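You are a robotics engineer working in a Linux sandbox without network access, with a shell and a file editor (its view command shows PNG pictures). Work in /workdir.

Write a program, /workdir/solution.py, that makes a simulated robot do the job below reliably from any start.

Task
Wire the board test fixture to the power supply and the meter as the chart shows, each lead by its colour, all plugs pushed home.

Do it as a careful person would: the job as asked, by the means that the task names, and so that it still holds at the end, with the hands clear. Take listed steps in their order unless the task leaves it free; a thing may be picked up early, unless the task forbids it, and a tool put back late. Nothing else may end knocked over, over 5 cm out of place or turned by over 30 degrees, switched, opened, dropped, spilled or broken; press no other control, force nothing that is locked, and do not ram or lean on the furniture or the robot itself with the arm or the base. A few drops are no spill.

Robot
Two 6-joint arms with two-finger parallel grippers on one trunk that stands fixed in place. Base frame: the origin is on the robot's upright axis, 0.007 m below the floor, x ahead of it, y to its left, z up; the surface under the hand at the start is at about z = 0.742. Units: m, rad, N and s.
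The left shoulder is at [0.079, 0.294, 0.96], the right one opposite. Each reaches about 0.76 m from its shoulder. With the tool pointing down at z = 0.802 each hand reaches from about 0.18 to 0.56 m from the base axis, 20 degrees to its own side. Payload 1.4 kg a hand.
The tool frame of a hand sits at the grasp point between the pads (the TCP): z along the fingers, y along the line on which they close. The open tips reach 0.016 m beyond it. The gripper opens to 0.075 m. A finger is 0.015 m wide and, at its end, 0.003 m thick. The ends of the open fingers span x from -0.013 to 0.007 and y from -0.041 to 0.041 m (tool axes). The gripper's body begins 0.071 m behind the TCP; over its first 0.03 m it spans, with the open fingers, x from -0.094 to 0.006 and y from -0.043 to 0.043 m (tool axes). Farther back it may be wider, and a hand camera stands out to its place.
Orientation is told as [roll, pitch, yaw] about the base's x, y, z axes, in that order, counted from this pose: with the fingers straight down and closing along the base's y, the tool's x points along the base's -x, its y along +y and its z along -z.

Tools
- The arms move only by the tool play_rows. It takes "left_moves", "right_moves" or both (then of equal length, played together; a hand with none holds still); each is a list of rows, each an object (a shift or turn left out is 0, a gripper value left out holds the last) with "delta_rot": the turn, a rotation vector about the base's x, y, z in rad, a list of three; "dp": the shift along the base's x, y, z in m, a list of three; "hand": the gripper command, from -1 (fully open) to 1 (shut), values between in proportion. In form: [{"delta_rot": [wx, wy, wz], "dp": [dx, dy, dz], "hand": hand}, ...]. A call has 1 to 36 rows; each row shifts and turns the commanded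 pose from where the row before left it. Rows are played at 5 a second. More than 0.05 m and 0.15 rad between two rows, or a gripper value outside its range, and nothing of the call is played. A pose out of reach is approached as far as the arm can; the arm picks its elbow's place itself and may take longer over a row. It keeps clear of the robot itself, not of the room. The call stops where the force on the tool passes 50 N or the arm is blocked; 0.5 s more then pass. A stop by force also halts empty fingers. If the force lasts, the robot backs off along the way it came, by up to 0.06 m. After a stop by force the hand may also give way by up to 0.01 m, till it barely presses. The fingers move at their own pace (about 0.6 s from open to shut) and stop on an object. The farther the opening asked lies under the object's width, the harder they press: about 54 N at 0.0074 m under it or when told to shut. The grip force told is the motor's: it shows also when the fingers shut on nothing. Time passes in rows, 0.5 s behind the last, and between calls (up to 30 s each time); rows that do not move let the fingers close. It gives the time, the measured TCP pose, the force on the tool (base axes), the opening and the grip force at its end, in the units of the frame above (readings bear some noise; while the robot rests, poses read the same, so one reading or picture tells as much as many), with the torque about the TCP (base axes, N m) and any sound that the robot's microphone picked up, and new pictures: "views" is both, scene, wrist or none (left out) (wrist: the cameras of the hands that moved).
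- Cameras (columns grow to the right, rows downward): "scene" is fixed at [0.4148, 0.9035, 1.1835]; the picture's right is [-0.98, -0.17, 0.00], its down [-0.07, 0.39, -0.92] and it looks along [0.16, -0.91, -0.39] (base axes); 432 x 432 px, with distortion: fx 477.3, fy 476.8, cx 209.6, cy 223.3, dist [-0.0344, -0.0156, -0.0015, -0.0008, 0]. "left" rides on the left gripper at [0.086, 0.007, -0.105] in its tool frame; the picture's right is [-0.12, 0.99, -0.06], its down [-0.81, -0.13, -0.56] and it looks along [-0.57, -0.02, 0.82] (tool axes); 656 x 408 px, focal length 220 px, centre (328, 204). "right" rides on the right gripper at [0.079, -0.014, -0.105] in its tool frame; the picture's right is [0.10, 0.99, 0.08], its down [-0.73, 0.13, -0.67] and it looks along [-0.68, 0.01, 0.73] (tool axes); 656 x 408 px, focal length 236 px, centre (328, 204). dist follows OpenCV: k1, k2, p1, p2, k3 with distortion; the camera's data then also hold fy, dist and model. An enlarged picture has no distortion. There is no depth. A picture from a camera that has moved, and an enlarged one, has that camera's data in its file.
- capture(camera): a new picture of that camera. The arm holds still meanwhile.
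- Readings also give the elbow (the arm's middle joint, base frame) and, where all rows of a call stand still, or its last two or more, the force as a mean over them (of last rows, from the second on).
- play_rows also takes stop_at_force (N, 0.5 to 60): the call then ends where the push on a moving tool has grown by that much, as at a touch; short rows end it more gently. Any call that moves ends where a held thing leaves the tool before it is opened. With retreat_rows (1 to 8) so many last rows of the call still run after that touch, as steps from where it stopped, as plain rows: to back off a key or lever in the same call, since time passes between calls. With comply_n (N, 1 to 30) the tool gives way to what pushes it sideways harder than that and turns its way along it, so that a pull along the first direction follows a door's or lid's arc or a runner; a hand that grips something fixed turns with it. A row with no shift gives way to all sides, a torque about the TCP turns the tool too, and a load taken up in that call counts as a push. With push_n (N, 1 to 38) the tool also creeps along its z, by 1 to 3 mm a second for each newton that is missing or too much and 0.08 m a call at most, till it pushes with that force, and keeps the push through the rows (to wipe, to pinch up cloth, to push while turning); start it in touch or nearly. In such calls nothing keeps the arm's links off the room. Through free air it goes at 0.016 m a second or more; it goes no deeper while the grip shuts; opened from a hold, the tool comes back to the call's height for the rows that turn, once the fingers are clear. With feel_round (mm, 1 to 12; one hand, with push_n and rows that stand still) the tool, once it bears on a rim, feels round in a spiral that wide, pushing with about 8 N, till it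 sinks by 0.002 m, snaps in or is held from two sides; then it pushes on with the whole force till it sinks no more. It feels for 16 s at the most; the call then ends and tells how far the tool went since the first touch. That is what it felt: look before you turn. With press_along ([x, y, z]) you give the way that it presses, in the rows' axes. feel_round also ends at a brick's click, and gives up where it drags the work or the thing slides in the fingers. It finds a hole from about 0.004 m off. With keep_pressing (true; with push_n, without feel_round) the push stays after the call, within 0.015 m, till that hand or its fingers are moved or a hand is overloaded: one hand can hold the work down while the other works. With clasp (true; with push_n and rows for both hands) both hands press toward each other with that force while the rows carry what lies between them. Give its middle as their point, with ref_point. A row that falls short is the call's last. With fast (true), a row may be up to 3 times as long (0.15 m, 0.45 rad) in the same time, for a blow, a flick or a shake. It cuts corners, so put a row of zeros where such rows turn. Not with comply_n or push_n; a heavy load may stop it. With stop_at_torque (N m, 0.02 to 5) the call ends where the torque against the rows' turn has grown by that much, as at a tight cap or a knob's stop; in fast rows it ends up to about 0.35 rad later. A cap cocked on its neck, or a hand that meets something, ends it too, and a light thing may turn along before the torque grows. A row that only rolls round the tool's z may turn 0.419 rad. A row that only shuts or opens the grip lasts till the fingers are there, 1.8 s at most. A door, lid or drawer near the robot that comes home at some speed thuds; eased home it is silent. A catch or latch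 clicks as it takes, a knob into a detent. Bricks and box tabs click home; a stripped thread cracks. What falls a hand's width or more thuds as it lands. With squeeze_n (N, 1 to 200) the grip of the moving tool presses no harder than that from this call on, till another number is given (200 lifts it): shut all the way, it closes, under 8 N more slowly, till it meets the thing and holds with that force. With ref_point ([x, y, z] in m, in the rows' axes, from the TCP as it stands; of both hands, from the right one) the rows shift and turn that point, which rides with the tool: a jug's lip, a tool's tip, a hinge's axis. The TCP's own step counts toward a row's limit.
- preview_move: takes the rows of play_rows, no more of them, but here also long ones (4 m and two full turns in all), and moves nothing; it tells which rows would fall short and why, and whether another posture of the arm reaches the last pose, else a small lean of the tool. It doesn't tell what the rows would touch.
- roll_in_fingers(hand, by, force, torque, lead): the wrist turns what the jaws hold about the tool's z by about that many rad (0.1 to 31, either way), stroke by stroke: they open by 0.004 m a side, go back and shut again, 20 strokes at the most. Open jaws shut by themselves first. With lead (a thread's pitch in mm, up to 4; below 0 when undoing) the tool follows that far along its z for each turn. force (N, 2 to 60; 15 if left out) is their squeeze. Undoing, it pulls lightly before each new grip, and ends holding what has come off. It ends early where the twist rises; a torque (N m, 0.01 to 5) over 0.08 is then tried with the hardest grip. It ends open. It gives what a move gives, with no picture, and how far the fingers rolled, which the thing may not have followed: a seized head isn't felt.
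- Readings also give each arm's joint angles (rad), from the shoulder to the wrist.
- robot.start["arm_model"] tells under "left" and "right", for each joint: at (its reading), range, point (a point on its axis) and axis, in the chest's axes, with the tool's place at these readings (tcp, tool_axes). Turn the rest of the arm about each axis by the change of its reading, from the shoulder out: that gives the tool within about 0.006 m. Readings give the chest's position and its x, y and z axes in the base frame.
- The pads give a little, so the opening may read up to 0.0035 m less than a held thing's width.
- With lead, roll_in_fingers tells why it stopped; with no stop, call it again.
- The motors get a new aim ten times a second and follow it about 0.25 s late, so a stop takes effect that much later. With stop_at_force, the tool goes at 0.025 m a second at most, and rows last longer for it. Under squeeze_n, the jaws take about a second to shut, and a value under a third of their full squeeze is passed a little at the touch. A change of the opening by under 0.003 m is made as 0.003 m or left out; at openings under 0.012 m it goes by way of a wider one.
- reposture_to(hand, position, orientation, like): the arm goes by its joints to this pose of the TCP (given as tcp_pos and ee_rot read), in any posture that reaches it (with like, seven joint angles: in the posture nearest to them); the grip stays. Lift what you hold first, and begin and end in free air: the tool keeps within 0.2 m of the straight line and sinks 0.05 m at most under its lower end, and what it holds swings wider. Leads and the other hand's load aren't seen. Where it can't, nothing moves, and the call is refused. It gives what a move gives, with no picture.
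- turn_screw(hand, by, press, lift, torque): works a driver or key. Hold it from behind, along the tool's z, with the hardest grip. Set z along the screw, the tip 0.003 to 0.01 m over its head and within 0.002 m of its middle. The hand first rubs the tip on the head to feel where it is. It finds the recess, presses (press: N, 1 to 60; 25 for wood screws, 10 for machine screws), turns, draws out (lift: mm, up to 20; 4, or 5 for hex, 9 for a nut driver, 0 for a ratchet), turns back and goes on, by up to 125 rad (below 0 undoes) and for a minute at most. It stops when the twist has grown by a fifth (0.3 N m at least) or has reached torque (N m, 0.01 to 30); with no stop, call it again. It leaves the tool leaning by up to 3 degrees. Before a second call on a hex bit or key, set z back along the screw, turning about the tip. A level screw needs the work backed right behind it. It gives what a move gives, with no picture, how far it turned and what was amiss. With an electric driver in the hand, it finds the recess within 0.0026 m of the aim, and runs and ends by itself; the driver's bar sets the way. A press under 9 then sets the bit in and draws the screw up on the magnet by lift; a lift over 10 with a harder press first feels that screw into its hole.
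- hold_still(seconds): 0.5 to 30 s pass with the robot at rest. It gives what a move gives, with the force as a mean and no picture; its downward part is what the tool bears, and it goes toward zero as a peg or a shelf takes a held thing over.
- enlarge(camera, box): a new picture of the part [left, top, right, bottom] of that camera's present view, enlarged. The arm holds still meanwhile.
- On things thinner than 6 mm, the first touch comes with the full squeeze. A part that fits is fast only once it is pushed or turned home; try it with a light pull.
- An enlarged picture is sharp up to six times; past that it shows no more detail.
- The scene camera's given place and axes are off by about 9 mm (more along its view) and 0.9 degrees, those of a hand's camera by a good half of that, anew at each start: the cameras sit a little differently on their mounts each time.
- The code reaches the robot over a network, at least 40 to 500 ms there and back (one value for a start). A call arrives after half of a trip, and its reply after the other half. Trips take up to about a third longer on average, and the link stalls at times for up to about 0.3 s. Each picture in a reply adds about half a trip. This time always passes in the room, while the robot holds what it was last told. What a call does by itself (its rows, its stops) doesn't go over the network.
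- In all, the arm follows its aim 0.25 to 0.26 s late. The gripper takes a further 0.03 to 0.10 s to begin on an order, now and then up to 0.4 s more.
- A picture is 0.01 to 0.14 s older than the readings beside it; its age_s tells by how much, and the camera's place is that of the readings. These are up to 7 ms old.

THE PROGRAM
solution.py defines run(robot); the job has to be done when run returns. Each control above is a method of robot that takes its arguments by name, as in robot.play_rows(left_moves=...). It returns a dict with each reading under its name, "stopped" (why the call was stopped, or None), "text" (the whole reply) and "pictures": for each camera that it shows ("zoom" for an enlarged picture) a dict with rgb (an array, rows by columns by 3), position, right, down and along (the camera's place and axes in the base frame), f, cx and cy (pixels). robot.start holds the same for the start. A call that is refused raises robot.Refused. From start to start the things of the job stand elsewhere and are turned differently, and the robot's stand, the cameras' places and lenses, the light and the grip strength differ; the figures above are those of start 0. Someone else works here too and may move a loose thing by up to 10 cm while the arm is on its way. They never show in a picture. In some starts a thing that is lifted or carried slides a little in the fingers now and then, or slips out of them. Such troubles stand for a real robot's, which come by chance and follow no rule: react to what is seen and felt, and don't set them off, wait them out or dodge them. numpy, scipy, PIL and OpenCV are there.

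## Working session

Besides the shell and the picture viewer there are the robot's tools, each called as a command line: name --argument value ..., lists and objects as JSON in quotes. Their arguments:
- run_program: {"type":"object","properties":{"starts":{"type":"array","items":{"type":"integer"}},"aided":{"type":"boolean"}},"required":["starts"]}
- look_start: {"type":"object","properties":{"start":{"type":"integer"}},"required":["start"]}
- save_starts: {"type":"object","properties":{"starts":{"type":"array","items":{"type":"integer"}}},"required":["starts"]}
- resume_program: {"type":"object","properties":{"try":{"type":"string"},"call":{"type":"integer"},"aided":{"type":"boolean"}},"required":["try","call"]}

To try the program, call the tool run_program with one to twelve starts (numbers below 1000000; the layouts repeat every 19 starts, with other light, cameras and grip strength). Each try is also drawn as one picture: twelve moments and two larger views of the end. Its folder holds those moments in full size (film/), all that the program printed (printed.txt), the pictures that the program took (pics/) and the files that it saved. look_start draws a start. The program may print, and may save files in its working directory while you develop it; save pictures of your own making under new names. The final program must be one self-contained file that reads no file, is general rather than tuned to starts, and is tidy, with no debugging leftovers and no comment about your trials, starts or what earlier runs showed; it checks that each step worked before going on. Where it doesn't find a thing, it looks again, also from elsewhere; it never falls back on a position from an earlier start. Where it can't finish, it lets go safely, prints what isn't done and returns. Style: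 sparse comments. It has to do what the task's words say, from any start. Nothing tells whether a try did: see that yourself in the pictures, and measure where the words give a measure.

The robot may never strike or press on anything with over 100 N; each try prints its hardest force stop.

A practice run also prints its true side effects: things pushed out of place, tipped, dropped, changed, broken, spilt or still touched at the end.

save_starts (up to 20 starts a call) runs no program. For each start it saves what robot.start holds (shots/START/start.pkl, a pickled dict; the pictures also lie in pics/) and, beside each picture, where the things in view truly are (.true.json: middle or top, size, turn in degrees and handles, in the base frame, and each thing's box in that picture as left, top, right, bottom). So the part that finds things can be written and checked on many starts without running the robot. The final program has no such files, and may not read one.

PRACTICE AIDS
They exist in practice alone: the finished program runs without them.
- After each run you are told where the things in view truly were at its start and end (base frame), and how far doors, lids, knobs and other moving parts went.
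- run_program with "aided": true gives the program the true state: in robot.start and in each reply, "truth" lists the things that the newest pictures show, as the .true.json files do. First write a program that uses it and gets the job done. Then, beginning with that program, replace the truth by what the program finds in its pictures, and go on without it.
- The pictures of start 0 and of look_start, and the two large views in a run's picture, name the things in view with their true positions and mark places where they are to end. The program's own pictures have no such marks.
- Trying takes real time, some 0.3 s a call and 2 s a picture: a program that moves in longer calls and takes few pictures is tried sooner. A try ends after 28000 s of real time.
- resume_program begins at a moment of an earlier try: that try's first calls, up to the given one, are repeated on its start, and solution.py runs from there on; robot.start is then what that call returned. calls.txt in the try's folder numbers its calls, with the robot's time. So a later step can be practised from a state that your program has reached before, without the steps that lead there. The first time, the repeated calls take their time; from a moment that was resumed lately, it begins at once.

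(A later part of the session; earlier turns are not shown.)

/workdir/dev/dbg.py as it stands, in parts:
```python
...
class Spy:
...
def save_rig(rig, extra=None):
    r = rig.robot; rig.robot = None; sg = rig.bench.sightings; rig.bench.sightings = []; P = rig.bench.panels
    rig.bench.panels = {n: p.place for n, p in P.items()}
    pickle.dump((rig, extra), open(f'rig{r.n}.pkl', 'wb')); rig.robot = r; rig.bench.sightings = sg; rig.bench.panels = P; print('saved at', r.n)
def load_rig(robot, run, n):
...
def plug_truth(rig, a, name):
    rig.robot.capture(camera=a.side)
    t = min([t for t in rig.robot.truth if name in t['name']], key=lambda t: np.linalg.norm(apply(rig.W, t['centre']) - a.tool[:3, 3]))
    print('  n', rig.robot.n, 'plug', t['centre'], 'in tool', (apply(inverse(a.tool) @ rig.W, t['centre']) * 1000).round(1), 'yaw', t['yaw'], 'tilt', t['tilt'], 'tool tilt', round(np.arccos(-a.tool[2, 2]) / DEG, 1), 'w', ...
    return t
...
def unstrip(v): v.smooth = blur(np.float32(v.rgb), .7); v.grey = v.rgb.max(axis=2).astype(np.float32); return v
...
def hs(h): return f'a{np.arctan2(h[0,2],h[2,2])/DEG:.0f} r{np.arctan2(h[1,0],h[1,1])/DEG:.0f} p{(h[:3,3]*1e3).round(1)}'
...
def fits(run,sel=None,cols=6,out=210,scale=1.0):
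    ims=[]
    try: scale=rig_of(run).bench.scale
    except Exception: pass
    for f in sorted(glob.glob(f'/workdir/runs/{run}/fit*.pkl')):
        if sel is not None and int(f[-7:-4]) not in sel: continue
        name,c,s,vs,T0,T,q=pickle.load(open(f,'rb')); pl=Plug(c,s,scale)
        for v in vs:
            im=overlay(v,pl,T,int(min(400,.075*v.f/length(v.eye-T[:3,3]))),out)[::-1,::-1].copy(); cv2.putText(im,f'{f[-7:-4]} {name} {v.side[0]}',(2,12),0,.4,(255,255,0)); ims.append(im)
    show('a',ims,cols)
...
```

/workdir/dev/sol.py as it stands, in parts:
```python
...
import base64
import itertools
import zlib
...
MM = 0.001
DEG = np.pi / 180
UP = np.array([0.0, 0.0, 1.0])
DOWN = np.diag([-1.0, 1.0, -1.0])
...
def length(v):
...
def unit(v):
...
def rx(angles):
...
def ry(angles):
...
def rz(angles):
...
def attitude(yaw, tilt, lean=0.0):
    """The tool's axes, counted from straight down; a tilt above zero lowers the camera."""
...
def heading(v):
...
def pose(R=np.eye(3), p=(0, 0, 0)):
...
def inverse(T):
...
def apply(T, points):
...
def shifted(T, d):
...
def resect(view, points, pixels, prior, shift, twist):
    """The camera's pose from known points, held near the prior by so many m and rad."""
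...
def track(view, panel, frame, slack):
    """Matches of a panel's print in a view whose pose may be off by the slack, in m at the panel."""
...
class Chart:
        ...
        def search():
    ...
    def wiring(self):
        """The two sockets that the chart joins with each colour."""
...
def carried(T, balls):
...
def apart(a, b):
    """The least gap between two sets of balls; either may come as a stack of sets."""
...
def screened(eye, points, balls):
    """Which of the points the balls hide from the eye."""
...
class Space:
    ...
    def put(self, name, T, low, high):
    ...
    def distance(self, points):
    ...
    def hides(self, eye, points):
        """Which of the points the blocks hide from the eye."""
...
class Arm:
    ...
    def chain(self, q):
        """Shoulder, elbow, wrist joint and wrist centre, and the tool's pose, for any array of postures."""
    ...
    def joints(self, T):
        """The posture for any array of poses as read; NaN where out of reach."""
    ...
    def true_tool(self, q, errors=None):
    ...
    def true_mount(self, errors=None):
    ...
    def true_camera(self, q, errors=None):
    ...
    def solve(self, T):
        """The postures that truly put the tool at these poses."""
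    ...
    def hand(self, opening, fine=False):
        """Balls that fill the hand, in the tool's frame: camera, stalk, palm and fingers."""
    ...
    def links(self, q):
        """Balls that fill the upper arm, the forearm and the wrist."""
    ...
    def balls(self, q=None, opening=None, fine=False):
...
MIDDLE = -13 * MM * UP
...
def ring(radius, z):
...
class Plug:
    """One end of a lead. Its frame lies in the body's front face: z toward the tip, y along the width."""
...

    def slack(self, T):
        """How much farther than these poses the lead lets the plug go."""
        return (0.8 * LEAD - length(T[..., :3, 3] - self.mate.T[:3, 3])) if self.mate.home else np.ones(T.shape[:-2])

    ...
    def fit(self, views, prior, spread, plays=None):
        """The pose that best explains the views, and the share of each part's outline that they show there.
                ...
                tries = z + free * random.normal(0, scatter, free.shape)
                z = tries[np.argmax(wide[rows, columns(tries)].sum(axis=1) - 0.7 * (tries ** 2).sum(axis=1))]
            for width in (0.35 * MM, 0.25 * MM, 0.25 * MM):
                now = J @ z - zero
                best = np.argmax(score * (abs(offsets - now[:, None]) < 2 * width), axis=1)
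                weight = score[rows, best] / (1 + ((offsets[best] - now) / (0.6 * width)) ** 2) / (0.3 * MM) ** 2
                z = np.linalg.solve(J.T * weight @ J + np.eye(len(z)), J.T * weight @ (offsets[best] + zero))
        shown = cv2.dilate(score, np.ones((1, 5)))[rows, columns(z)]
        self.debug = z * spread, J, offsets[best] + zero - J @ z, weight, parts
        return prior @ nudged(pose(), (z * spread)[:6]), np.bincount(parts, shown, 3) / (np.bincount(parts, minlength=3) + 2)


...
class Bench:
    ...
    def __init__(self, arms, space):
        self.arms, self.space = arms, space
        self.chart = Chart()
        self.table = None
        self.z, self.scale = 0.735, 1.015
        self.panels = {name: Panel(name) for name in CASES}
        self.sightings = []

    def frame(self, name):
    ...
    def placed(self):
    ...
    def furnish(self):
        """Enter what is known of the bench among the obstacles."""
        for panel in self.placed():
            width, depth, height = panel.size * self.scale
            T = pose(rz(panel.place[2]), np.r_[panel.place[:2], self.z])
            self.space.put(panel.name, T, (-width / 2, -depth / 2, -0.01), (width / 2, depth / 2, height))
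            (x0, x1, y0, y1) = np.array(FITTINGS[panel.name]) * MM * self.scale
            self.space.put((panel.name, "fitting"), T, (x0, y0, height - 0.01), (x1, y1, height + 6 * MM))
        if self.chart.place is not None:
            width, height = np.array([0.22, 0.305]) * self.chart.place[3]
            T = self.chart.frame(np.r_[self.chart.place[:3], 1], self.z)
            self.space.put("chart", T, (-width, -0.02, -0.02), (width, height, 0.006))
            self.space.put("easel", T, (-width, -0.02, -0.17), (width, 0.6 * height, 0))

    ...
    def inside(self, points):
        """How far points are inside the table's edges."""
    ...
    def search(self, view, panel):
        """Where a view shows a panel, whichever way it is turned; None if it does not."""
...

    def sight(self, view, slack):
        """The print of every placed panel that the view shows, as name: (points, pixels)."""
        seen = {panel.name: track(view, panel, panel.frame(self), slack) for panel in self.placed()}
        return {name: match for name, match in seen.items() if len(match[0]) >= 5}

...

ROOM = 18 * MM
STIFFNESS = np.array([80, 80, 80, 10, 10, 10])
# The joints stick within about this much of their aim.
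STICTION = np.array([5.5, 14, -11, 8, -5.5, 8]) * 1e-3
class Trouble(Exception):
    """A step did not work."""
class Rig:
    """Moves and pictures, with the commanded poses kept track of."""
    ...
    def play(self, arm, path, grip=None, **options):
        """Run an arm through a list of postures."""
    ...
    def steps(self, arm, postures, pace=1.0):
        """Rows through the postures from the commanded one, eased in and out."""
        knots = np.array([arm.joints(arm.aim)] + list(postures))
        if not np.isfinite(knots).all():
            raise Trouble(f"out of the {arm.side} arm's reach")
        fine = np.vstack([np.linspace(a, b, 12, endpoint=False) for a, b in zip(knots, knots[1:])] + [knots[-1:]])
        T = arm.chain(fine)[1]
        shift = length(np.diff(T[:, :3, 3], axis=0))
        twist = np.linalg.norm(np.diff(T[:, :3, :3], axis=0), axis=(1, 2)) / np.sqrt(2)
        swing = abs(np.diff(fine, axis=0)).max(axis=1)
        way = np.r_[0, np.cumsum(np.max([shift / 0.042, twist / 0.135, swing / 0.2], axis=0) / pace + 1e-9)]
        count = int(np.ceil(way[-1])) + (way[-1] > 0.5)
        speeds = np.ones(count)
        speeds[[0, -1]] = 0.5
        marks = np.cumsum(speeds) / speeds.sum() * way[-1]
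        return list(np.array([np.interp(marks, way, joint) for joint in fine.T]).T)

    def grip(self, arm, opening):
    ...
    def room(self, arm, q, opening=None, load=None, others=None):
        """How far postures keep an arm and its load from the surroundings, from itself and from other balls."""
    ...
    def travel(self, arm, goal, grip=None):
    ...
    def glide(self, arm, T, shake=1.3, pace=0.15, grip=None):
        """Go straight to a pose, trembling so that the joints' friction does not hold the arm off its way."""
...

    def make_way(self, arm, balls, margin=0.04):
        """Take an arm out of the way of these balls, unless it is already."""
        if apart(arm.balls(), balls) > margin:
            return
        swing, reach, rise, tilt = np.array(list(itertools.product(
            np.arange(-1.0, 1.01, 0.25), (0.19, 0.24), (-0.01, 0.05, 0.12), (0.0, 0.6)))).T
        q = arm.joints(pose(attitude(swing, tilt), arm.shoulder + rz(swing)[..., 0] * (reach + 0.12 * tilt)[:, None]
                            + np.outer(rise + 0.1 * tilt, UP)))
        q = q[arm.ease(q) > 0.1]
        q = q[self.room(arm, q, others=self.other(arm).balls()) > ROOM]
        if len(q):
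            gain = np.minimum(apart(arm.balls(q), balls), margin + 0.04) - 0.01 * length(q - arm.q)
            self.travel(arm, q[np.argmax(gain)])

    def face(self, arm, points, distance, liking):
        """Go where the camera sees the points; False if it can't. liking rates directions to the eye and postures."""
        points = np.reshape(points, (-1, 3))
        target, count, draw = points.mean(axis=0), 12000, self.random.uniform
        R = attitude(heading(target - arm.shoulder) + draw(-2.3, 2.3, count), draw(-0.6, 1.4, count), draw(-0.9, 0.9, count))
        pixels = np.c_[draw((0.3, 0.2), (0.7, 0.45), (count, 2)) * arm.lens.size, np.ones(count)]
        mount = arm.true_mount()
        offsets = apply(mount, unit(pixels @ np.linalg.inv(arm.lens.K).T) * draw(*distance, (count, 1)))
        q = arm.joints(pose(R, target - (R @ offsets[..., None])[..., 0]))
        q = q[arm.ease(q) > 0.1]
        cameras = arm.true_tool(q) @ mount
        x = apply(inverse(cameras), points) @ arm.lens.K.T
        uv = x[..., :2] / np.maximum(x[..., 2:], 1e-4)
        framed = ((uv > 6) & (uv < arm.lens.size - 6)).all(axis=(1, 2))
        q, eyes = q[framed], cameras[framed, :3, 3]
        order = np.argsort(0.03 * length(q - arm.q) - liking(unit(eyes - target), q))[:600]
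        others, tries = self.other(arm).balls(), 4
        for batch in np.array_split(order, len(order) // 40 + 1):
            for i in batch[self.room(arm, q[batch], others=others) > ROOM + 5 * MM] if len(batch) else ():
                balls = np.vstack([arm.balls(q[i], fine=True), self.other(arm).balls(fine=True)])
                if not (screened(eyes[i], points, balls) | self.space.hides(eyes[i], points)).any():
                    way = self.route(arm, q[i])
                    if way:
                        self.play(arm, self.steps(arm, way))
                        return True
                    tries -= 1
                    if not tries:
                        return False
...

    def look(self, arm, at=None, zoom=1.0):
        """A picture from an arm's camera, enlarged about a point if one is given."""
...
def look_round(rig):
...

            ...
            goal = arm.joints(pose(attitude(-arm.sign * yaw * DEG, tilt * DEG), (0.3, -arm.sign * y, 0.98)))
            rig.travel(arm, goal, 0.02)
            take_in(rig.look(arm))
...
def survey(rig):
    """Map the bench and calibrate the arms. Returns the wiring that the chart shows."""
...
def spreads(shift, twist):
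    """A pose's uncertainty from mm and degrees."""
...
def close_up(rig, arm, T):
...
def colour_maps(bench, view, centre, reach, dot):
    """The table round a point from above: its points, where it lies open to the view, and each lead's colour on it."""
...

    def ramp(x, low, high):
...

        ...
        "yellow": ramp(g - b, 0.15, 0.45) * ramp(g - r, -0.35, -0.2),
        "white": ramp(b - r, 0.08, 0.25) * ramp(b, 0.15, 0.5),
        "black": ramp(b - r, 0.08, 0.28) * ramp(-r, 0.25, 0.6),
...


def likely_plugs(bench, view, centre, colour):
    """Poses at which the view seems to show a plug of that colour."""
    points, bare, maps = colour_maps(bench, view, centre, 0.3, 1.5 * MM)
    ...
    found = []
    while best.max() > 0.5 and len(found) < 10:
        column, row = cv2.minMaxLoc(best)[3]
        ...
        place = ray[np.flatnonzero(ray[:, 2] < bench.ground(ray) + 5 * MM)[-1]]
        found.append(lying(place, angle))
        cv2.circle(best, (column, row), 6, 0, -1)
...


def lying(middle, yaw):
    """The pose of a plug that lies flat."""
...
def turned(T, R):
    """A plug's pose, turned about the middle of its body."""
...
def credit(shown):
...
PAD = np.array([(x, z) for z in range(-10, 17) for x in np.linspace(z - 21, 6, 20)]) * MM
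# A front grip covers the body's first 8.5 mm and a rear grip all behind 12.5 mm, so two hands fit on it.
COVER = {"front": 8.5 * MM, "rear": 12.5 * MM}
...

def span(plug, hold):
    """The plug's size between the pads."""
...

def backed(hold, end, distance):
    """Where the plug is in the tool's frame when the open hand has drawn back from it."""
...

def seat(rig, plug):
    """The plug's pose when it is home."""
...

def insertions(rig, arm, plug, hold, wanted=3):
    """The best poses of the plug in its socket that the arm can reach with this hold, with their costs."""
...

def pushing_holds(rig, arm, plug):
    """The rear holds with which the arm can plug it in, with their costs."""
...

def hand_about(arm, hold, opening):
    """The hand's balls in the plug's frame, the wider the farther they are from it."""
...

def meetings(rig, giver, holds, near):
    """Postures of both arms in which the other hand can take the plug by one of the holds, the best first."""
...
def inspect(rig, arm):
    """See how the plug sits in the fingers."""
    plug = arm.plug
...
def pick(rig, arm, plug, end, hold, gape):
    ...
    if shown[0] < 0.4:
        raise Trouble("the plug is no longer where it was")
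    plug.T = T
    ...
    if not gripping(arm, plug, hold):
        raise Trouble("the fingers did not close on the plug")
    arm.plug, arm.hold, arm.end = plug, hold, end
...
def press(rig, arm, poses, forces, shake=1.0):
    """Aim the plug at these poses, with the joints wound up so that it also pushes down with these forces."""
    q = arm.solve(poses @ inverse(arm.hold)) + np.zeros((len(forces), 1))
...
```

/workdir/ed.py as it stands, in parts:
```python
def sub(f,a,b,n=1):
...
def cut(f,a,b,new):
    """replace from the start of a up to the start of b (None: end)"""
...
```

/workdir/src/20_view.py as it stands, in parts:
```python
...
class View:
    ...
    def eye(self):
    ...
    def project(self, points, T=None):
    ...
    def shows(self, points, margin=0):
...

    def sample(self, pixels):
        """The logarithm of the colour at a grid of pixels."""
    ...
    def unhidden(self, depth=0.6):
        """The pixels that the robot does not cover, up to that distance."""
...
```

View /workdir/v/a.png

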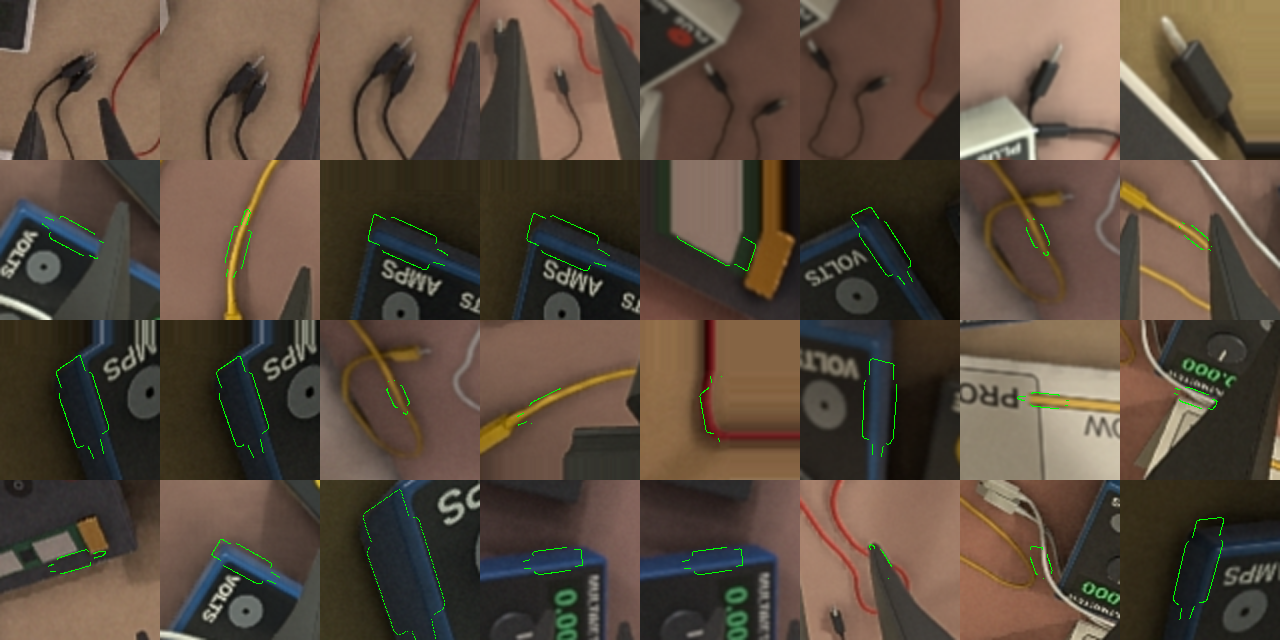

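```bash
cd /workdir; python3 - <<'P'
from ed import *
# ---- rig
sub('src/60_rig.py','''    def face(self, arm, points, distance, liking):
        """Go where the camera sees the points; False if it can't. liking rates directions to the eye and postures."""''','''    def face(self, arm, points, distance, liking, share=1.0):
        """Go where the camera sees that share of the points; liking rates directions to the eye and postures."""''')
sub('src/60_rig.py',"""        framed = ((uv > 6) & (uv < arm.lens.size - 6)).all(axis=(1, 2))
""","""        framed = ((uv > 6) & (uv < arm.lens.size - 6)).all(axis=2)
        columns, rows = np.moveaxis(np.int32(uv * framed[..., None]), -1, 0)
        arm.lens.T, arm.lens.balls = mount, arm.hand(opening, fine=True)
        framed = (framed * arm.lens.unhidden()[rows, columns]).mean(axis=1) >= share
""")
sub('src/60_rig.py',"        mount = arm.true_mount()\n","        mount, opening = arm.true_mount(), arm.opening if arm.plug else IDLE\n")
sub('src/60_rig.py',"""                balls = np.vstack([arm.balls(q[i], fine=True), self.other(arm).balls(fine=True)])
                if not (screened(eyes[i], points, balls) | self.space.hides(eyes[i], points)).any():
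""","""                balls = np.vstack([arm.links(q[i]), self.other(arm).balls(fine=True)])
                if (screened(eyes[i], points, balls) | self.space.hides(eyes[i], points)).mean() <= 1 - share:
""")
sub('src/60_rig.py',"self.play(arm, self.steps(arm, way))","self.play(arm, self.steps(arm, way), None if arm.plug else IDLE)")
sub('src/60_rig.py',"ROOM = 18 * MM\n","ROOM = 18 * MM\nIDLE = 16 * MM\n")
sub('src/70_survey.py',"rig.travel(arm, goal, 0.02)","rig.travel(arm, goal, IDLE)")
sub('src/60_rig.py','''    def make_way(''','''    def withdraw(self, arm, distance=0.05):
        """Draw a hand up and back, as far as there is room."""
        tool = arm.tool
        ways = np.array([UP, unit(UP - tool[:3, 2]), -tool[:3, 2]])
        poses = shifted(tool, np.vstack([ways * distance * share for share in (1, 0.6, 0.3)]))
        q = arm.solve(poses)
        others = self.other(arm).balls()
        need = min(self.room(arm, arm.q, others=others), 8 * MM)
        good = (arm.ease(q) > 0.03) & (self.room(arm, np.nan_to_num(q), others=others) > need)
        if good.any():
            self.glide(arm, poses[np.argmax(good)], 0, 0.25)

    def make_way(''')
# ---- bench
sub('src/50_bench.py','''    def sight(self''','''    def follow(self, view, panel):
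        """Take note if the view shows that a panel has moved. False if it does not show the panel."""
        place = panel.place
        points, pixels = track(view, panel, panel.frame(self), 0.02)
        if len(points) < 5:
            place = self.search(view, panel)
            if place is None:
                return False
            points, pixels = track(view, panel, panel.frame(self, place), 0.012)
        place = least_squares(lambda x: (view.project(apply(panel.frame(self, x), points)) - pixels).ravel(), place).x
        if length((place - panel.place) * [1, 1, 0.1]) > 5 * MM:
            panel.place = place
            self.furnish()
        return True

    def seat(self, plug):
        """The plug's pose when it is home."""
        panel = self.panels[plug.socket[0]]
        return pose(rz(panel.place[2]) @ DOWN, apply(panel.frame(self), panel.sockets[plug.socket[1]]))

    def sight(self''')
sub('src/50_bench.py',"        self.sightings = []\n","        self.sightings, self.plugs = [], []\n")
sub('src/50_bench.py',"        if self.chart.place is not None:\n","""        for plug in self.plugs:
            self.space.blocks.pop(plug.socket, None)
            if plug.home:
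                plug.T = pose(plug.T[:3, :3], self.seat(plug)[:3, 3])
                self.space.put(plug.socket, plug.T, -plug.size * [0.5, 0.5, 1.4], plug.size * [0.5, 0.5, 0])
        if self.chart.place is not None:
""")
cut('src/80_plan.py','def seat','def insertions','')
sub('src/80_plan.py',"seat(rig, plug)","rig.bench.seat(plug)")
# ---- plug
sub('src/45_plug.py',"        self.debug = z * spread, J, offsets[best] + zero - J @ z, weight, parts\n","")
# ---- find
sub('src/75_find.py','ramp(b, 0.15, 0.5),','ramp(b, 0.15, 0.5) * (rgb[..., 2] < 1.4 * rgb[..., 0]),')
sub('src/75_find.py','"""Poses at which the view seems to show a plug of that colour."""','"""Scores and poses of what looks like a plug of that colour in the view."""')
sub('src/75_find.py','found.append(lying(place, angle))','found.append((best.max(), lying(place, angle)))')
sub('src/75_find.py','len(found) < 10','len(found) < 8')
open('src/75_find.py','a').write('''

def best_fit(views, guesses, spread, plays=None):
    """The plug, pose and credit that come out best from guesses of plug, pose and handicap."""
    fits = []
    for plug, guess, handicap in guesses:
        T, shown = plug.fit(views, guess, spread, plays)
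        fits.append((plug, T, credit(shown) - handicap, guess, shown))
    best = max(fits, key=lambda fit: fit[2])
    note("best", best[0], views, best[3], best[1], best[4])
    return best[:3]


def recognise(rig, arm, plug, guess):
    """Look closely and from two sides at what may be the plug. If it is, note its pose and return the views."""
    ends = [plug] if plug.kind == plug.mate.kind or plug.mate.home else [plug, plug.mate]
    rolls = (0, 45) if plug.kind == "banana" else (0, 45, 90, -45)
    spread = spreads(np.array([2, 3, 3]), np.array([8, 6, 12]))
    views = [close_up(rig, arm, guess)]
    end, T, score = best_fit(views, [(end, turned(guess, rx(flip) @ rz(roll * DEG)), 0.05 * bool(roll))
                                     for end in ends for flip in (0, np.pi) for roll in rolls], spread)
    if 0.3 < score < 0.62:
        end, T, score = best_fit(views, [(end, turned(T, ry(pitch * DEG) @ rx(flip) @ rz(roll * DEG)), 0.03 * bool(pitch))
                                         for pitch in range(-60, 61, 30) for flip in (0, np.pi) for roll in rolls], 1.5 * spread)
    if score < 0.5:
        return None
    first = unit(views[0].eye - T[:3, 3])
    points = apply(T, np.outer([-0.035, -0.02, -0.005, 0.01], UP)) + 4 * MM * UP
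    if rig.face(arm, points, (0.19, 0.28), lambda directions, q: 0.4 * directions[:, 2] - abs(directions @ first - 0.75), 0.75):
        views.append(close_up(rig, arm, T))
        guesses = [(end, turned(T, rz(roll * DEG)), 0.02 * bool(roll)) for end in ends for roll in rolls]
        guesses += [(end, shifted(T, first * rise), 0.03) for rise in (-0.01, 0.01, 0.02, 0.03)]
        end, T, score = best_fit(views, guesses, spread, [1.5 * MM] * 2)
    if score < 0.5 or any(other.home and length((other.T - T)[:3, 3]) < 8 * MM for other in rig.bench.plugs):
        return None
    end.T = T
    return views if end is plug else None


def glimpse(rig, plug):
    """Where the first pictures of the bench seem to show a plug of this one's lead."""
    bench, row = rig.bench, rig.bench.row()
    found = [guess for view, _ in bench.sightings[:4] for x in (-0.27, 0.27)
             for guess in likely_plugs(bench, view, apply(row, [x, 0, 0]), plug.colour)]
    return max(found, key=lambda guess: guess[0], default=(0, row))[1]


def find(rig, plug):
    """Search the table for a plug, outward from where it was last. Notes its pose and returns close views of it."""
    bench = rig.bench
    cells = apply(bench.row(), [(x, y, 0) for x in np.arange(-0.6, 0.6, 0.03) for y in np.arange(-0.3, 0.27, 0.03)])
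    cells[:, 2] = bench.ground(cells) + 0.01
    cells = cells[(bench.inside(cells) > 0) & (rig.space.distance(cells) > 3 * MM)]
    searched, start, refuted = np.zeros(len(cells)), plug.T[:3, 3], []
    for attempt in range(14):
        i = np.argmin(length(cells - start) + 0.35 * searched)
        centre, again = cells[i], searched[i] >= 1
        patch = cells[length(cells - centre) < 0.11]
        slant = unit(UP + rig.random.normal(0, 0.4, 3) * again)
        searched += 0.4 * (length(cells - centre) < 0.06)
        for arm in sorted(rig.arms, key=lambda arm: length(arm.shoulder - centre)):
            rig.make_way(rig.other(arm), np.array([np.r_[centre + 0.15 * UP, 0.12]]))
            if rig.face(arm, patch, (0.27, 0.42), lambda directions, q: directions @ slant - 0.05 * abs(q[:, 5]), 0.85):
                break
        view = rig.look(arm, patch.mean(axis=0), length(centre - arm.true_camera(arm.q)[:3, 3]) / 0.22)
        searched += view.sees(cells) & ~rig.space.hides(view.eye, cells) & (length(cells - centre) < 0.28)
        for panel in bench.placed():
            if view.sees(apply(panel.frame(bench), np.pad(panel.patches.reshape(-1, 2), ((0, 0), (0, 1))))).mean() > 0.7:
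                bench.follow(view, panel)
        guesses = [(score + credit(plug.fit([view], T, spreads(3, 6))[1]), T)
                   for score, T in likely_plugs(bench, view, centre, plug.colour)]
        for score, T in sorted(guesses, key=lambda guess: -guess[0])[:4]:
            if score > (1.0 if again else 1.35) and sum(length(apply(T, MIDDLE) - place) < 7 * MM for place in refuted) <= again:
                refuted.append(apply(T, MIDDLE))
                if length(arm.q - view.q) > 0.05:
                    rig.travel(arm, view.q)
                views = recognise(rig, arm, plug, T)
                if views:
                    return views
    raise Trouble("could not find the plug")
''')
sub('src/20_view.py','''    def sample(''','''    def sees(self, points):
        return self.shows(points, 8) & ~screened(self.eye, points, self.balls)

    def sample(''')
# ---- plan
cut('src/80_plan.py','# A front grip covers','def span','''# How far behind the front face a grip's cover ends: two hands fit on the body with a gap between them.
COVER = {"front": 9 * MM, "rear": 13.5 * MM}
OTHER_END = {"front": "rear", "rear": "front"}
ROLLS = np.arange(4) * 90 * DEG
STANDOFF = 60 * MM
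GAPE = 18 * MM


def hold_for(end, angle, roll, cover, depth=None):
    """A plug's pose in the tool's frame, its axis turned by the angle from the fingers' toward the camera."""
    along, across = np.array([np.sin(angle), np.cos(angle)]), np.array([np.cos(angle), -np.sin(angle)])
    w = PAD @ across
    middle = 10 * MM * across[1] if depth is None else w.min() + depth if angle > 0 else w.max() - depth
    band = PAD[abs(w - middle) < 7 * MM] @ along
    x, z = along * ((band.max() if end == "rear" else band.min()) + cover) + across * middle
    return pose(ry(angle) @ rz(roll), (x, 0, z))


def cover_of(arm):
    x, y, z = apply(inverse(arm.hold), np.insert(PAD, 1, arm.hold[1, 3], axis=1)).T
    band = z[np.hypot(x, y) < np.hypot(x, y).min() + 7 * MM]
    return -(band.max() if arm.end == "rear" else band.min())


''')
cut('src/80_plan.py','def pushing_holds','def hand_about','''def holds_for(rig, arm, plug, end, cover):
    """The holds by which the arm may take that end from the other hand, with their costs."""
    if end == "front":
        return [(cost, hold_for(end, angle * DEG, roll, cover)) for roll in ROLLS
                for cost, angle in ((0.15, 100), (0.05, 180), (0, -160), (0, -135), (0.05, -105))]
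    holds = []
    for angle, roll in itertools.product(np.array([5, 15, 24, 33, 42]) * DEG, ROLLS[:2]):
        for cost, _ in insertions(rig, arm, plug, hold_for(end, angle, roll, cover), 1):
            holds += [(cost + abs(angle - 24 * DEG), hold_for(end, angle, roll + half, cover)) for half in (0, np.pi)]
    return holds


''')
cut('src/80_plan.py','def meetings',None,'''def meeting(rig, giver, plug, given, end, holds, near):
    """Where the other hand can take the end of a plug by one of the holds: both postures and the hold, or None."""
    taker, draw = rig.other(giver), rig.random.uniform

    def sweep(arm, hold, end):
        return [hand_about(arm, backed(hold, end, back * STANDOFF), span(plug, hold) + wider * GAPE)
                for back, wider in ((0, 0), (0, 1), (0.25, 1), (0.6, 1))]

    giving = sweep(giver, given, OTHER_END[end])
    holds = [(cost, hold) for cost, hold in holds for taking in [sweep(taker, hold, end)]
             if all(min(apart(giving[0], a), apart(taking[0], b)) > 1.5 * MM for a, b in zip(taking, giving))]
    count = 8000
    places = np.c_[near[:2] + rig.random.normal(0, 0.08, (count, 2)), rig.bench.z + draw(0.07, 0.22, count)]
    R = attitude(heading(places - giver.shoulder) + draw(-2.2, 2.2, count), draw(-1.2, 1.7, count), draw(-1.3, 1.3, count))
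    poses = pose(R @ given[:3, :3], places)
    q = giver.joints(poses @ inverse(given))
    keep = (giver.ease(q) > 0.2) & (plug.slack(poses) > 0) & (rig.bench.inside(places) > 0.07)
    poses, q = poses[keep], q[keep]
    base = (8 * length(poses[:, :3, 3] - near) + 0.15 * length(q - giver.q) + 0.1 / np.minimum(giver.ease(q), 0.6)
            + 0.4 * np.maximum(-poses[:, 2, 2], 0))
    options = []
    for cost, hold in holds:
        tools = poses @ inverse(hold)
        ease = taker.ease(taker.joints(tools))
        from_above = unit(apply(tools, taker.mount[:3, 3]) - poses[:, :3, 3])[:, 2]
        costs = base + 2 * cost + 0.1 / np.clip(ease, 0.01, 0.6) - 0.4 * from_above
        options += [(costs[i], poses[i], hold) for i in np.flatnonzero(ease > 0.2)]
    for _, T, hold in sorted(options, key=lambda option: option[0])[:600]:
        a = giver.solve(T @ inverse(np.array([given, backed(given, OTHER_END[end], STANDOFF)])))
        if giver.ease(a).min() < 0.12 or rig.room(giver, a, 0.03).min() < ROOM:
            continue
        b = taker.solve(T @ inverse(np.array([hold, backed(hold, end, STANDOFF)])))
        if (taker.ease(b).min() > 0.15 and rig.room(taker, b, 0.03, others=giver.links(a[0])).min() > ROOM
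                and apart(taker.links(b), giver.balls(a[0])).min() > ROOM):
            return a[0], b[1], hold
    return None


def litter(bench, plug, views):
    """Points beside a lying plug at which the views show something else."""
    middle, taken, free = apply(plug.T, MIDDLE), False, False
    for view in views:
        own = plug.fit([view], plug.T, spreads(2, 1))[0]
        view.T = shifted(view.T, middle - apply(own, MIDDLE))
        points, bare, maps = colour_maps(bench, view, middle, 0.036, 1.5 * MM)
        bare &= ~screened(view.eye, points, carried(plug.T, plug.balls * [1, 1, 1, 1.35]))
        taken |= bare & (sum(maps.values()) > 0.5)
        free |= bare & (sum(maps.values()) < 0.3)
    return points[taken & ~free]


def meeting_place(rig, plug):
    way = (rig.bench.seat(plug) - plug.T)[:3, 3]
    return np.r_[(plug.T[:3, 3] + 0.03 * unit(way))[:2], rig.bench.z + 0.1]


def choose_grip(rig, plug, views, whim):
    """The arm, end, hold and opening with which to pick a plug up; whim is how much chance has a say."""
    things, ground = litter(rig.bench, plug, views), rig.bench.ground(apply(plug.T, MIDDLE))
    pushing = {arm: holds_for(rig, arm, plug, "rear", COVER["rear"]) for arm in rig.arms}
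    if not any(pushing.values()):
        raise Trouble("its socket is out of reach")
    options = []
    for end, roll, lean in itertools.product(COVER, ROLLS, np.arange(-24, 25, 12) * DEG):
        angles = np.arange(-175, 180, 10) * DEG
        depth = plug.size[int(abs(np.sin(roll)) > 0.5)] / 2
        holds = np.array([hold_for(end, a, roll, COVER[end], depth if abs(np.sin(a)) > 0.7 else None) for a in angles])
        holds, width = holds @ pose(rz(lean)), span(plug, holds[0])
        tools = plug.T @ inverse(holds)
        for arm, (gape, narrow) in itertools.product(rig.arms, ((16 * MM, 0), (10 * MM, 0.2), (6 * MM, 0.5))):
            tips = apply(tools, [(x * MM, y * (width + gape + 5 * MM), 16 * MM) for x in (-5, 6) for y in (-0.5, 0.5)])
            lift = np.maximum(min(ground, apply(plug.T, plug.parts[0])[:, 2].min()) - tips[..., 2].min(axis=1) - MM, 0)
            x, y, z = np.moveaxis(apply(inverse(tools), things), -1, 0)
            crowd = ((x < 8 * MM) & (x > z - 23 * MM) & (abs(y) < (width + gape) / 2 + 4 * MM)).sum(axis=1)
            ease = arm.ease(arm.joints(tools))
            pusher = arm if end == "rear" else rig.other(arm)
            costs = (narrow + 0.3 * np.sqrt(crowd) + 1.5 * abs(lean) + 200 * lift + 0.06 / np.clip(ease, 0.01, 0.4)
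                     + 1.5 * (1 + tools[:, 2, 2]) + 0.3 * (end == "rear") + whim * rig.random.normal(0, 1, len(ease))
                     + min((cost for cost, _ in pushing[pusher]), default=2.0))
            options += [(costs[i], arm, end, inverse(shifted(tools[i], lift[i] * UP)) @ plug.T, width + gape)
                        for i in np.flatnonzero((ease > 0.06) & (tools[:, 2, 2] < -0.5) & (lift < 3 * MM))]
    tried = set()
    for _, arm, end, hold, opening in sorted(options, key=lambda option: option[0]):
        key = arm, end, squared(hold)[:3, :3].round(1).tobytes()
        q = arm.solve(np.array([raised(plug.T @ inverse(hold), height) for height in (4 * MM, 0.05)]))
        if key in tried or arm.ease(q).min() < 0.06 or not rig.fits(arm, q[0], opening) or rig.room(arm, q[1], opening) < 4 * MM:
            continue
        tried.add(key)
        holds = holds_for(rig, rig.other(arm), plug, OTHER_END[end], COVER[OTHER_END[end]])
        if len(tried) > 12 or not holds or meeting(rig, arm, plug, squared(hold), OTHER_END[end], holds, meeting_place(rig, plug)):
            return arm, end, hold, opening
        fallback = arm, end, hold, opening
    if not tried:
        raise Trouble("no hand can get at the plug")
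    return fallback
''')
sub('src/80_plan.py','def insertions','''def raised(tool, height):
    return shifted(tool, height * unit(2 * UP - tool[:3, 2]))


def squared(hold):
    """The hold once the pads have centred the plug and rolled it flat against them."""
    roll = np.round(np.arctan2(hold[1, 0], hold[1, 1]) / ROLLS[1]) * ROLLS[1]
    return pose(ry(np.arctan2(hold[0, 2], hold[2, 2])) @ rz(roll), hold[:3, 3] * [1, 0, 1])


def insertions''')
P
cat > src/85_hands.py <<'P'
# ---------------------------------------------------------------- picking up and handing over

def gripping(arm, plug, hold):
    return -2.8 * MM < arm.opening - span(plug, hold) < 0.8 * MM


def shift_between(A, B):
    """How far the plug's ends lie apart in two poses."""
    ends = np.outer([-0.026, 0.005], UP)
    return length(apply(A, ends) - apply(B, ends)).max()


def inspect(rig, arm):
    """See how the plug sits in the fingers."""
    plug = arm.plug
    if not gripping(arm, plug, arm.hold):
        raise Trouble("the plug has slipped out of the fingers")
    views = [close_up(rig, arm, arm.tool @ arm.hold)]
    closing = abs(arm.hold[1, :3])
    spread = spreads(2.5 - 1.7 * closing, 1.2 + 5 * closing)
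    _, T, score = best_fit(views, [(plug, arm.tool @ arm.hold, 0)], spread)
    if score < 0.5:
        pivots = [pose(ry(angle * DEG), 0.01 * UP) @ pose(p=-0.01 * UP) for angle in range(-60, 61, 15)]
        _, moved, better = best_fit(views, [(plug, arm.tool @ pivot @ arm.hold, 0) for pivot in pivots], 1.5 * spread)
        if better > max(score + 0.12, 0.5):
            T, score = moved, better
    if score > 0.3:
        arm.hold = inverse(arm.tool) @ T


def pick(rig, plug, arm, end, hold, opening):
    above = arm.solve(raised(plug.T @ inverse(hold), 0.05))
    rig.make_way(rig.other(arm), arm.balls(above))
    rig.travel(arm, above, opening)
    rig.glide(arm, raised(plug.T @ inverse(hold), 0.018), 2)
    upright = abs(plug.T[2, :3])
    _, T, score = best_fit([close_up(rig, arm, plug.T)], [(plug, plug.T, 0)], spreads(3 - 2 * upright, 1 + 2 * upright))
    if score < 0.4:
        raise Trouble("the plug is no longer where it was")
    plug.T = T
    rig.glide(arm, shifted(T @ inverse(hold), -0.5 * MM * UP), pace=0.1)
    rig.grip(arm, 0)
    if not gripping(arm, plug, hold):
        raise Trouble("the fingers did not close on the plug")
    arm.plug, arm.hold, arm.end = plug, squared(hold), end
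    rig.withdraw(arm)
    inspect(rig, arm)


def hand_over(rig, giver, near):
    """The other hand takes the plug by its free end."""
    taker, plug, end = rig.other(giver), giver.plug, OTHER_END[giver.end]
    for _ in range(3):
        cover = cover_of(giver) + COVER[end] - COVER[giver.end]
        cover = min(cover, COVER[end]) if end == "front" else max(cover, COVER[end])
        holds = holds_for(rig, taker, plug, end, cover) if abs(cover - COVER[end]) < 5 * MM else []
        plan, planned = meeting(rig, giver, plug, giver.hold, end, holds, near), giver.hold
        if plan is None:
            raise Trouble("the other hand can't take the plug")
        offer, wait, hold = plan
        rig.make_way(taker, giver.balls(offer))
        rig.travel(giver, offer)
        rig.glide(giver, giver.true_tool(offer))
        rig.travel(taker, wait, span(plug, hold) + GAPE)
        inspect(rig, giver)
        if shift_between(planned, giver.hold) < 2.5 * MM:
            break
    T = giver.tool @ giver.hold
    for back, shake, doubt in ((22 * MM, 2, 3), (0, 1.3, 1.5)):
        rig.glide(taker, T @ inverse(backed(hold, end, back)), shake)
        _, seen, score = best_fit([close_up(rig, taker, T)], [(plug, T, 0)], spreads(doubt, doubt))
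        T = seen if score > 0.3 else T
    if shift_between(taker.tool @ hold, T) > 1.2 * MM:
        rig.glide(taker, T @ inverse(hold))
    rig.grip(taker, 0)
    taker.hold, taker.end = hold, end
    keeper = taker if gripping(taker, plug, hold) else giver
    leaver = rig.other(keeper)
    keeper.plug, leaver.plug = plug, None
    rig.grip(leaver, span(plug, leaver.hold) + GAPE)
    rig.glide(leaver, leaver.tool @ leaver.hold @ inverse(backed(leaver.hold, leaver.end, STANDOFF)), 0, 0.25)
    inspect(rig, keeper)


def lay_down(rig, arm):
    """Put the held plug on a free part of the table."""
    bench, plug, count, draw = rig.bench, arm.plug, 4000, rig.random.uniform
    here = arm.tool[:3, 3]
    places = np.c_[here[:2] + rig.random.normal(0, 0.12, (count, 2)), np.full(count, bench.z + 0.012)]
    tools = pose(attitude(heading(places - arm.shoulder) + draw(-1.5, 1.5, count), draw(-0.5, 0.7, count)), places)
    low = np.vstack([apply(arm.hold, np.vstack(plug.parts)[::5]), np.insert(PAD[-20:], 1, 0, axis=1)])
    tools[:, 2, 3] += bench.z + 2 * MM - apply(tools, low)[..., 2].min(axis=1)
    free = np.minimum(rig.space.distance(places, floor=False), bench.inside(places) - 0.03)
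    for other in bench.plugs:
        if other is not plug:
            free = np.minimum(free, length(places - other.T[:3, 3]) + 0.02)
    ease = arm.ease(arm.joints(tools))
    toward = ((tools @ arm.hold)[:, :3, 2] * unit(arm.shoulder - places)).sum(axis=1)
    costs = length(places - here) - 8 * np.minimum(free, 0.07) - 0.2 * np.minimum(ease, 0.4) - 0.05 * toward
    for i in np.argsort(costs):
        if free[i] > 0.02 and ease[i] > 0.12 and plug.slack(tools[i]) > 0.02:
            q = arm.solve(np.array([raised(tools[i], height) for height in (0, 0.04)]))
            if arm.ease(q).min() > 0.08 and rig.fits(arm, q[0], 0.03) and rig.room(arm, q[1], 0.03) > 0.01:
                rig.make_way(rig.other(arm), arm.balls(q[1]))
                rig.travel(arm, q[1])
                rig.glide(arm, tools[i])
                return


def let_go(rig):
    """Lay down what is held, open both hands and draw them back."""
    for arm in sorted(rig.arms, key=lambda arm: bool(arm.plug)):
        if arm.plug:
            if arm.opening > 2 * MM:
                with contextlib.suppress(Trouble):
                    lay_down(rig, arm)
            arm.plug.T, arm.plug = arm.tool @ arm.hold, None
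        with contextlib.suppress(Trouble):
            if rig.reply[arm.side + "_grip_force"] > 3:
                rig.grip(arm, max(arm.opening + 0.01, IDLE))
            if rig.room(arm, arm.q, others=rig.other(arm).balls()) < 0.01:
                rig.withdraw(arm)
P
cat > src/88_insert.py <<'P'
# ---------------------------------------------------------------- plugging in

FLEX = 0.12 * MM
PUSHES = (6, 9, 13, 17, 21, 25, 30, 35, 39)


def socket_view(rig, arm, plug):
    """A picture of the plug's socket, its pose corrected by the print round it; None if that print is not there."""
    panel, place = rig.bench.panels[plug.socket[0]], rig.bench.seat(plug)[:3, 3]
    frame = panel.frame(rig.bench)
    for width in (0.06, 0.1):
        view = rig.look(arm, place + 8 * MM * UP, length(place - arm.true_camera(arm.q)[:3, 3]) / width)
        points, pixels = track(view, panel, frame, 0.01)
        if len(points) >= 4:
            view.T, _ = resect(view, apply(frame, points), pixels, view.T, 2 * MM, 0.008)
            return view
    return None


def refind(rig, panel):
    """Look for an instrument that may have been moved."""
    for attempt in range(4):
        middle = apply(panel.frame(rig.bench), [0, 0, 0.02])
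        arm = min(rig.arms, key=lambda arm: length(arm.shoulder - middle) + (attempt % 2 == 0) * bool(arm.plug))
        slant = unit(UP + rig.random.normal(0, 0.15 * attempt, 3))
        if rig.face(arm, middle + ring(0.09, 0), (0.24, 0.45), lambda directions, q: directions @ slant, 0.75):
            if rig.bench.follow(rig.look(arm), panel):
                return
    raise Trouble(f"could not find the {panel.name} again")


def press(rig, arm, poses, forces):
    """Aim the plug at these poses, with the joints wound up so that it also pushes down with these forces."""
    q = arm.solve(poses @ inverse(arm.hold)) + np.zeros((len(forces), 1))
    if not np.isfinite(q).all():
        raise Trouble(f"out of the {arm.side} arm's reach")
    heights = apply(arm.chain(q[0] + np.eye(7, 6) * 1e-4)[1] @ arm.hold, arm.plug.metal * UP)[:, 2]
    wind = (heights[6] - heights[:6]) / 1e-4 / STIFFNESS
    shake = np.r_[(-1) ** np.arange(len(q) - 1), 0]
    rig.play(arm, q + np.outer(forces, wind) + np.outer(shake, STICTION))


def line_up(rig, arm):
    """Bring the plug just over its socket and measure it there with both cameras.

    Returns its pose when home and its pose in its hand's camera, or None if the hand must take it differently.
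    """
    plug, helper = arm.plug, rig.other(arm)
    for _ in range(4):
        ways, planned = insertions(rig, arm, plug, arm.hold, 1), arm.hold
        if not ways:
            return None
        home = ways[0][1]
        above = arm.solve(shifted(home, 0.045 * UP) @ inverse(arm.hold))
        rig.make_way(helper, arm.balls(above))
        rig.travel(arm, above)
        inspect(rig, arm)
        if shift_between(planned, arm.hold) > 4 * MM:
            continue
        own = socket_view(rig, arm, plug)
        if own:
            rig.glide(arm, shifted(home, (plug.metal + 7 * MM) * UP) @ inverse(arm.hold), 2)
            mine = unit(arm.true_camera(arm.q)[:3, 3] - home[:3, 3])
            points = home[:3, 3] + np.vstack([np.outer(np.linspace(5 * MM, plug.metal + 0.014, 12), UP), ring(0.025, 8 * MM)[::3]])
            helped = rig.face(helper, points, (0.2, 0.45),
                              lambda directions, q: -abs(directions @ mine - 0.3) - abs(directions[:, 2] - 0.6), 0.85)
            other = socket_view(rig, helper, plug) if helped else None
            own = socket_view(rig, arm, plug)
        if own:
            views = [own, other] if other else [own]
            guess = own.T @ inverse(arm.true_mount()) @ arm.hold
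            _, T, score = best_fit(views, [(plug, guess, 0)], spreads(1.5, 2.5), [0.2 * MM] * len(views))
            T = T if score > 0.25 else guess
            arm.hold = inverse(arm.tool) @ T
            return home, inverse(own.T) @ T
        rig.withdraw(arm, 0.08)
        refind(rig, rig.bench.panels[plug.socket[0]])
    raise Trouble("could not line the plug up")


def push_home(rig, arm, home, in_camera, aside):
    """Set the tip into the socket and push until the plug snaps in. Otherwise draw it out again and return False."""
    plug = arm.plug

    def tip():
        return apply(inverse(home) @ arm.tool @ arm.hold, plug.metal * UP)

    def aim(depth):
        return home @ pose(p=np.multiply.outer(depth - plug.metal, UP) + aside)

    def seen():
        view = socket_view(rig, arm, plug)
        if view is None:
            return None
        _, T, score = best_fit([view], [(plug, view.T @ in_camera, 0)], spreads(np.array([0.3, 0.3, 0.6]), 0.5))
        return T if score > 0.25 else view.T @ in_camera

    for attempt in range(4):
        rig.glide(arm, aim(-2 * MM) @ inverse(arm.hold))
        if attempt == 0:
            T = seen()
            if T is None:
                return False
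            arm.hold = inverse(arm.tool) @ T
        if length((tip() - aside)[:2]) < 0.5 * MM:
            break
    say("hover", tip())
    press(rig, arm, aim(np.array([-1, 0, 1, 1, 1, 1]) * MM), [0, 0, 1, 2, 3, 3])
    snapped = False
    for force in PUSHES:
        depth = min(tip()[2] + MM, plug.metal + FLEX * force)
        press(rig, arm, aim(depth), [force - 2] + [force] * 4)
        say(force, tip(), arm.force)
        snapped = "snap" in rig.heard
        if snapped or (force > 10 and tip()[2] - FLEX * force < 1.8 * MM):
            break
    rest = min(tip()[2] - FLEX * force, plug.metal)
    press(rig, arm, aim(np.linspace(depth, rest, 6)), np.linspace(force, 0, 6) ** 2 / force)
    T = seen()
    say("seen", (inverse(home) @ T)[:3, 3] if T is not None else 0 * UP)
    if snapped or (T is not None and rest > plug.metal - 1.5 * MM and length((T - home)[:3, 3]) < MM):
        return True
    rig.glide(arm, aim(-5 * MM) @ inverse(arm.hold), pace=0.05)
    return False


def insert(rig, arm):
    """Plug in what the arm holds and let go of it. False if it takes another grip."""
    plug = arm.plug
    for attempt in range(3):
        lined = line_up(rig, arm)
        if lined is None:
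            return False
        for aside in [np.zeros(3)] + list(ring(0.8 * MM, 0)[4 * attempt::8][:attempt + 1]):
            if push_home(rig, arm, *lined, aside):
                plug.T, plug.home, arm.plug = lined[0], True, None
                rig.grip(arm, span(plug, arm.hold) + 0.012)
                rig.withdraw(arm, 0.08)
                rig.bench.furnish()
                return True
        rig.withdraw(arm, 0.03)
    return False
P
cat > src/95_run.py <<'P'
# ---------------------------------------------------------------- the job

def fit_to_push(rig, arm):
    return (arm.end == "rear" and arm.hold[2, 2] > 0.6 and 4 * MM < cover_of(arm) < 20 * MM
            and insertions(rig, arm, arm.plug, arm.hold, 1))


def connect(rig, plug, whim):
    """Pick a plug up, pass it between the hands until one holds it from behind, and plug it in."""
    pick(rig, plug, *choose_grip(rig, plug, find(rig, plug), whim))
    near = meeting_place(rig, plug)
    for _ in range(7):
        arm = next(arm for arm in rig.arms if arm.plug)
        stage(rig, arm)
        if fit_to_push(rig, arm) and insert(rig, arm):
            return
        hand_over(rig, arm, near)
    raise Trouble("the plug did not go in")


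def list_plugs(rig, wiring):
    """The plugs in the order of work: the leads nearest the instruments first, each to its nearer socket first."""
    bench, leads = rig.bench, []
    for colour, sockets in wiring.items():
        a, b = (Plug(colour, socket, bench.scale) for socket in sockets)
        a.mate, b.mate = b, a
        a.T = b.T = glimpse(rig, a)
        leads.append(sorted((a, b), key=lambda plug: length((bench.seat(plug) - plug.T)[:3, 3])))
    leads.sort(key=lambda lead: (lead[0].kind == "banana", length((lead[0].T - bench.row())[:3, 3])))
    return [plug for lead in leads for plug in lead]


def wire(rig):
    for plug in rig.bench.plugs:
        for attempt in range(4):
            if not plug.home:
                stage(rig, plug)
                try:
                    connect(rig, plug, 0.15 * attempt)
                except Trouble as trouble:
                    print(f"{plug}: {trouble}")
                    let_go(rig)


def run(robot):
    rig = Rig(robot)
    rig.bench.plugs = list_plugs(rig, survey(rig))
    wire(rig)
P
cat > src/01_note.py <<'P'
def note(*things):
    HOOK(*things)
P
python3 - <<'P'
from ed import *
sub('src/00_head.py','import itertools','import contextlib\nimport itertools')
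sub('src/45_plug.py','    def slack(','''    def __str__(self):
        return f"{self.colour} lead to {self.socket[0]} {self.socket[1]}"

    def slack(''')
open('dev/dbg.py','a').write('''
import builtins, sys, traceback
VERB=open('log.txt','w') if '/runs/' in __import__('os').getcwd() or not __import__('os').getcwd().startswith('/workdir') else sys.stdout
def log(*a): builtins.print(*a,file=VERB,flush=True)
def both(*a): builtins.print(*a); log(*a)
print=log
def say(a,p,*r): log('   ',a,(np.array(p)*1e3).round(1),*r)
def stage(rig,x):
    if isinstance(x,Plug): both(f'@{rig.robot.n} t{rig.reply["t"]:.0f} {x.colour[0]}>{x.socket[0][0]}{x.socket[1]}')
    else: log(f' @{rig.robot.n}',x.side,x.end,hs(x.hold),'w',x.opening,'cover',round(cover_of(x)*1e3,1))
    save_rig(rig)
sol.say,sol.stage,sol.print=say,stage,both
''')
sub('dev/dbg.py',"    pickle.dump((rig, extra),","    reply, rig.reply = rig.reply, {k: v for k, v in rig.reply.items() if k != 'pictures'}\n    for a in rig.arms: a.lens.smooth = a.lens.rgb = None\n    pickle.dump((rig, extra),")
sub('dev/dbg.py',"        for v in vs:\n            im=overlay","        for v in vs:\n            unstrip(v); im=overlay")
P
cat > dev/full.py <<'P'
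def run(robot):
    t0=time.time(); r=Spy(robot); rig=Rig(r); rig.bench.plugs=list_plugs(rig,survey(rig)); wire(rig)
    both('HOME',sum(p.home for p in rig.bench.plugs),'real',round(time.time()-t0)); save_rig(rig)
P
./exp.sh full.py; python3 -m pyflakes dev/sol.py 2>&1 | head
```

```text
python3.13: No module named pyflakes
```

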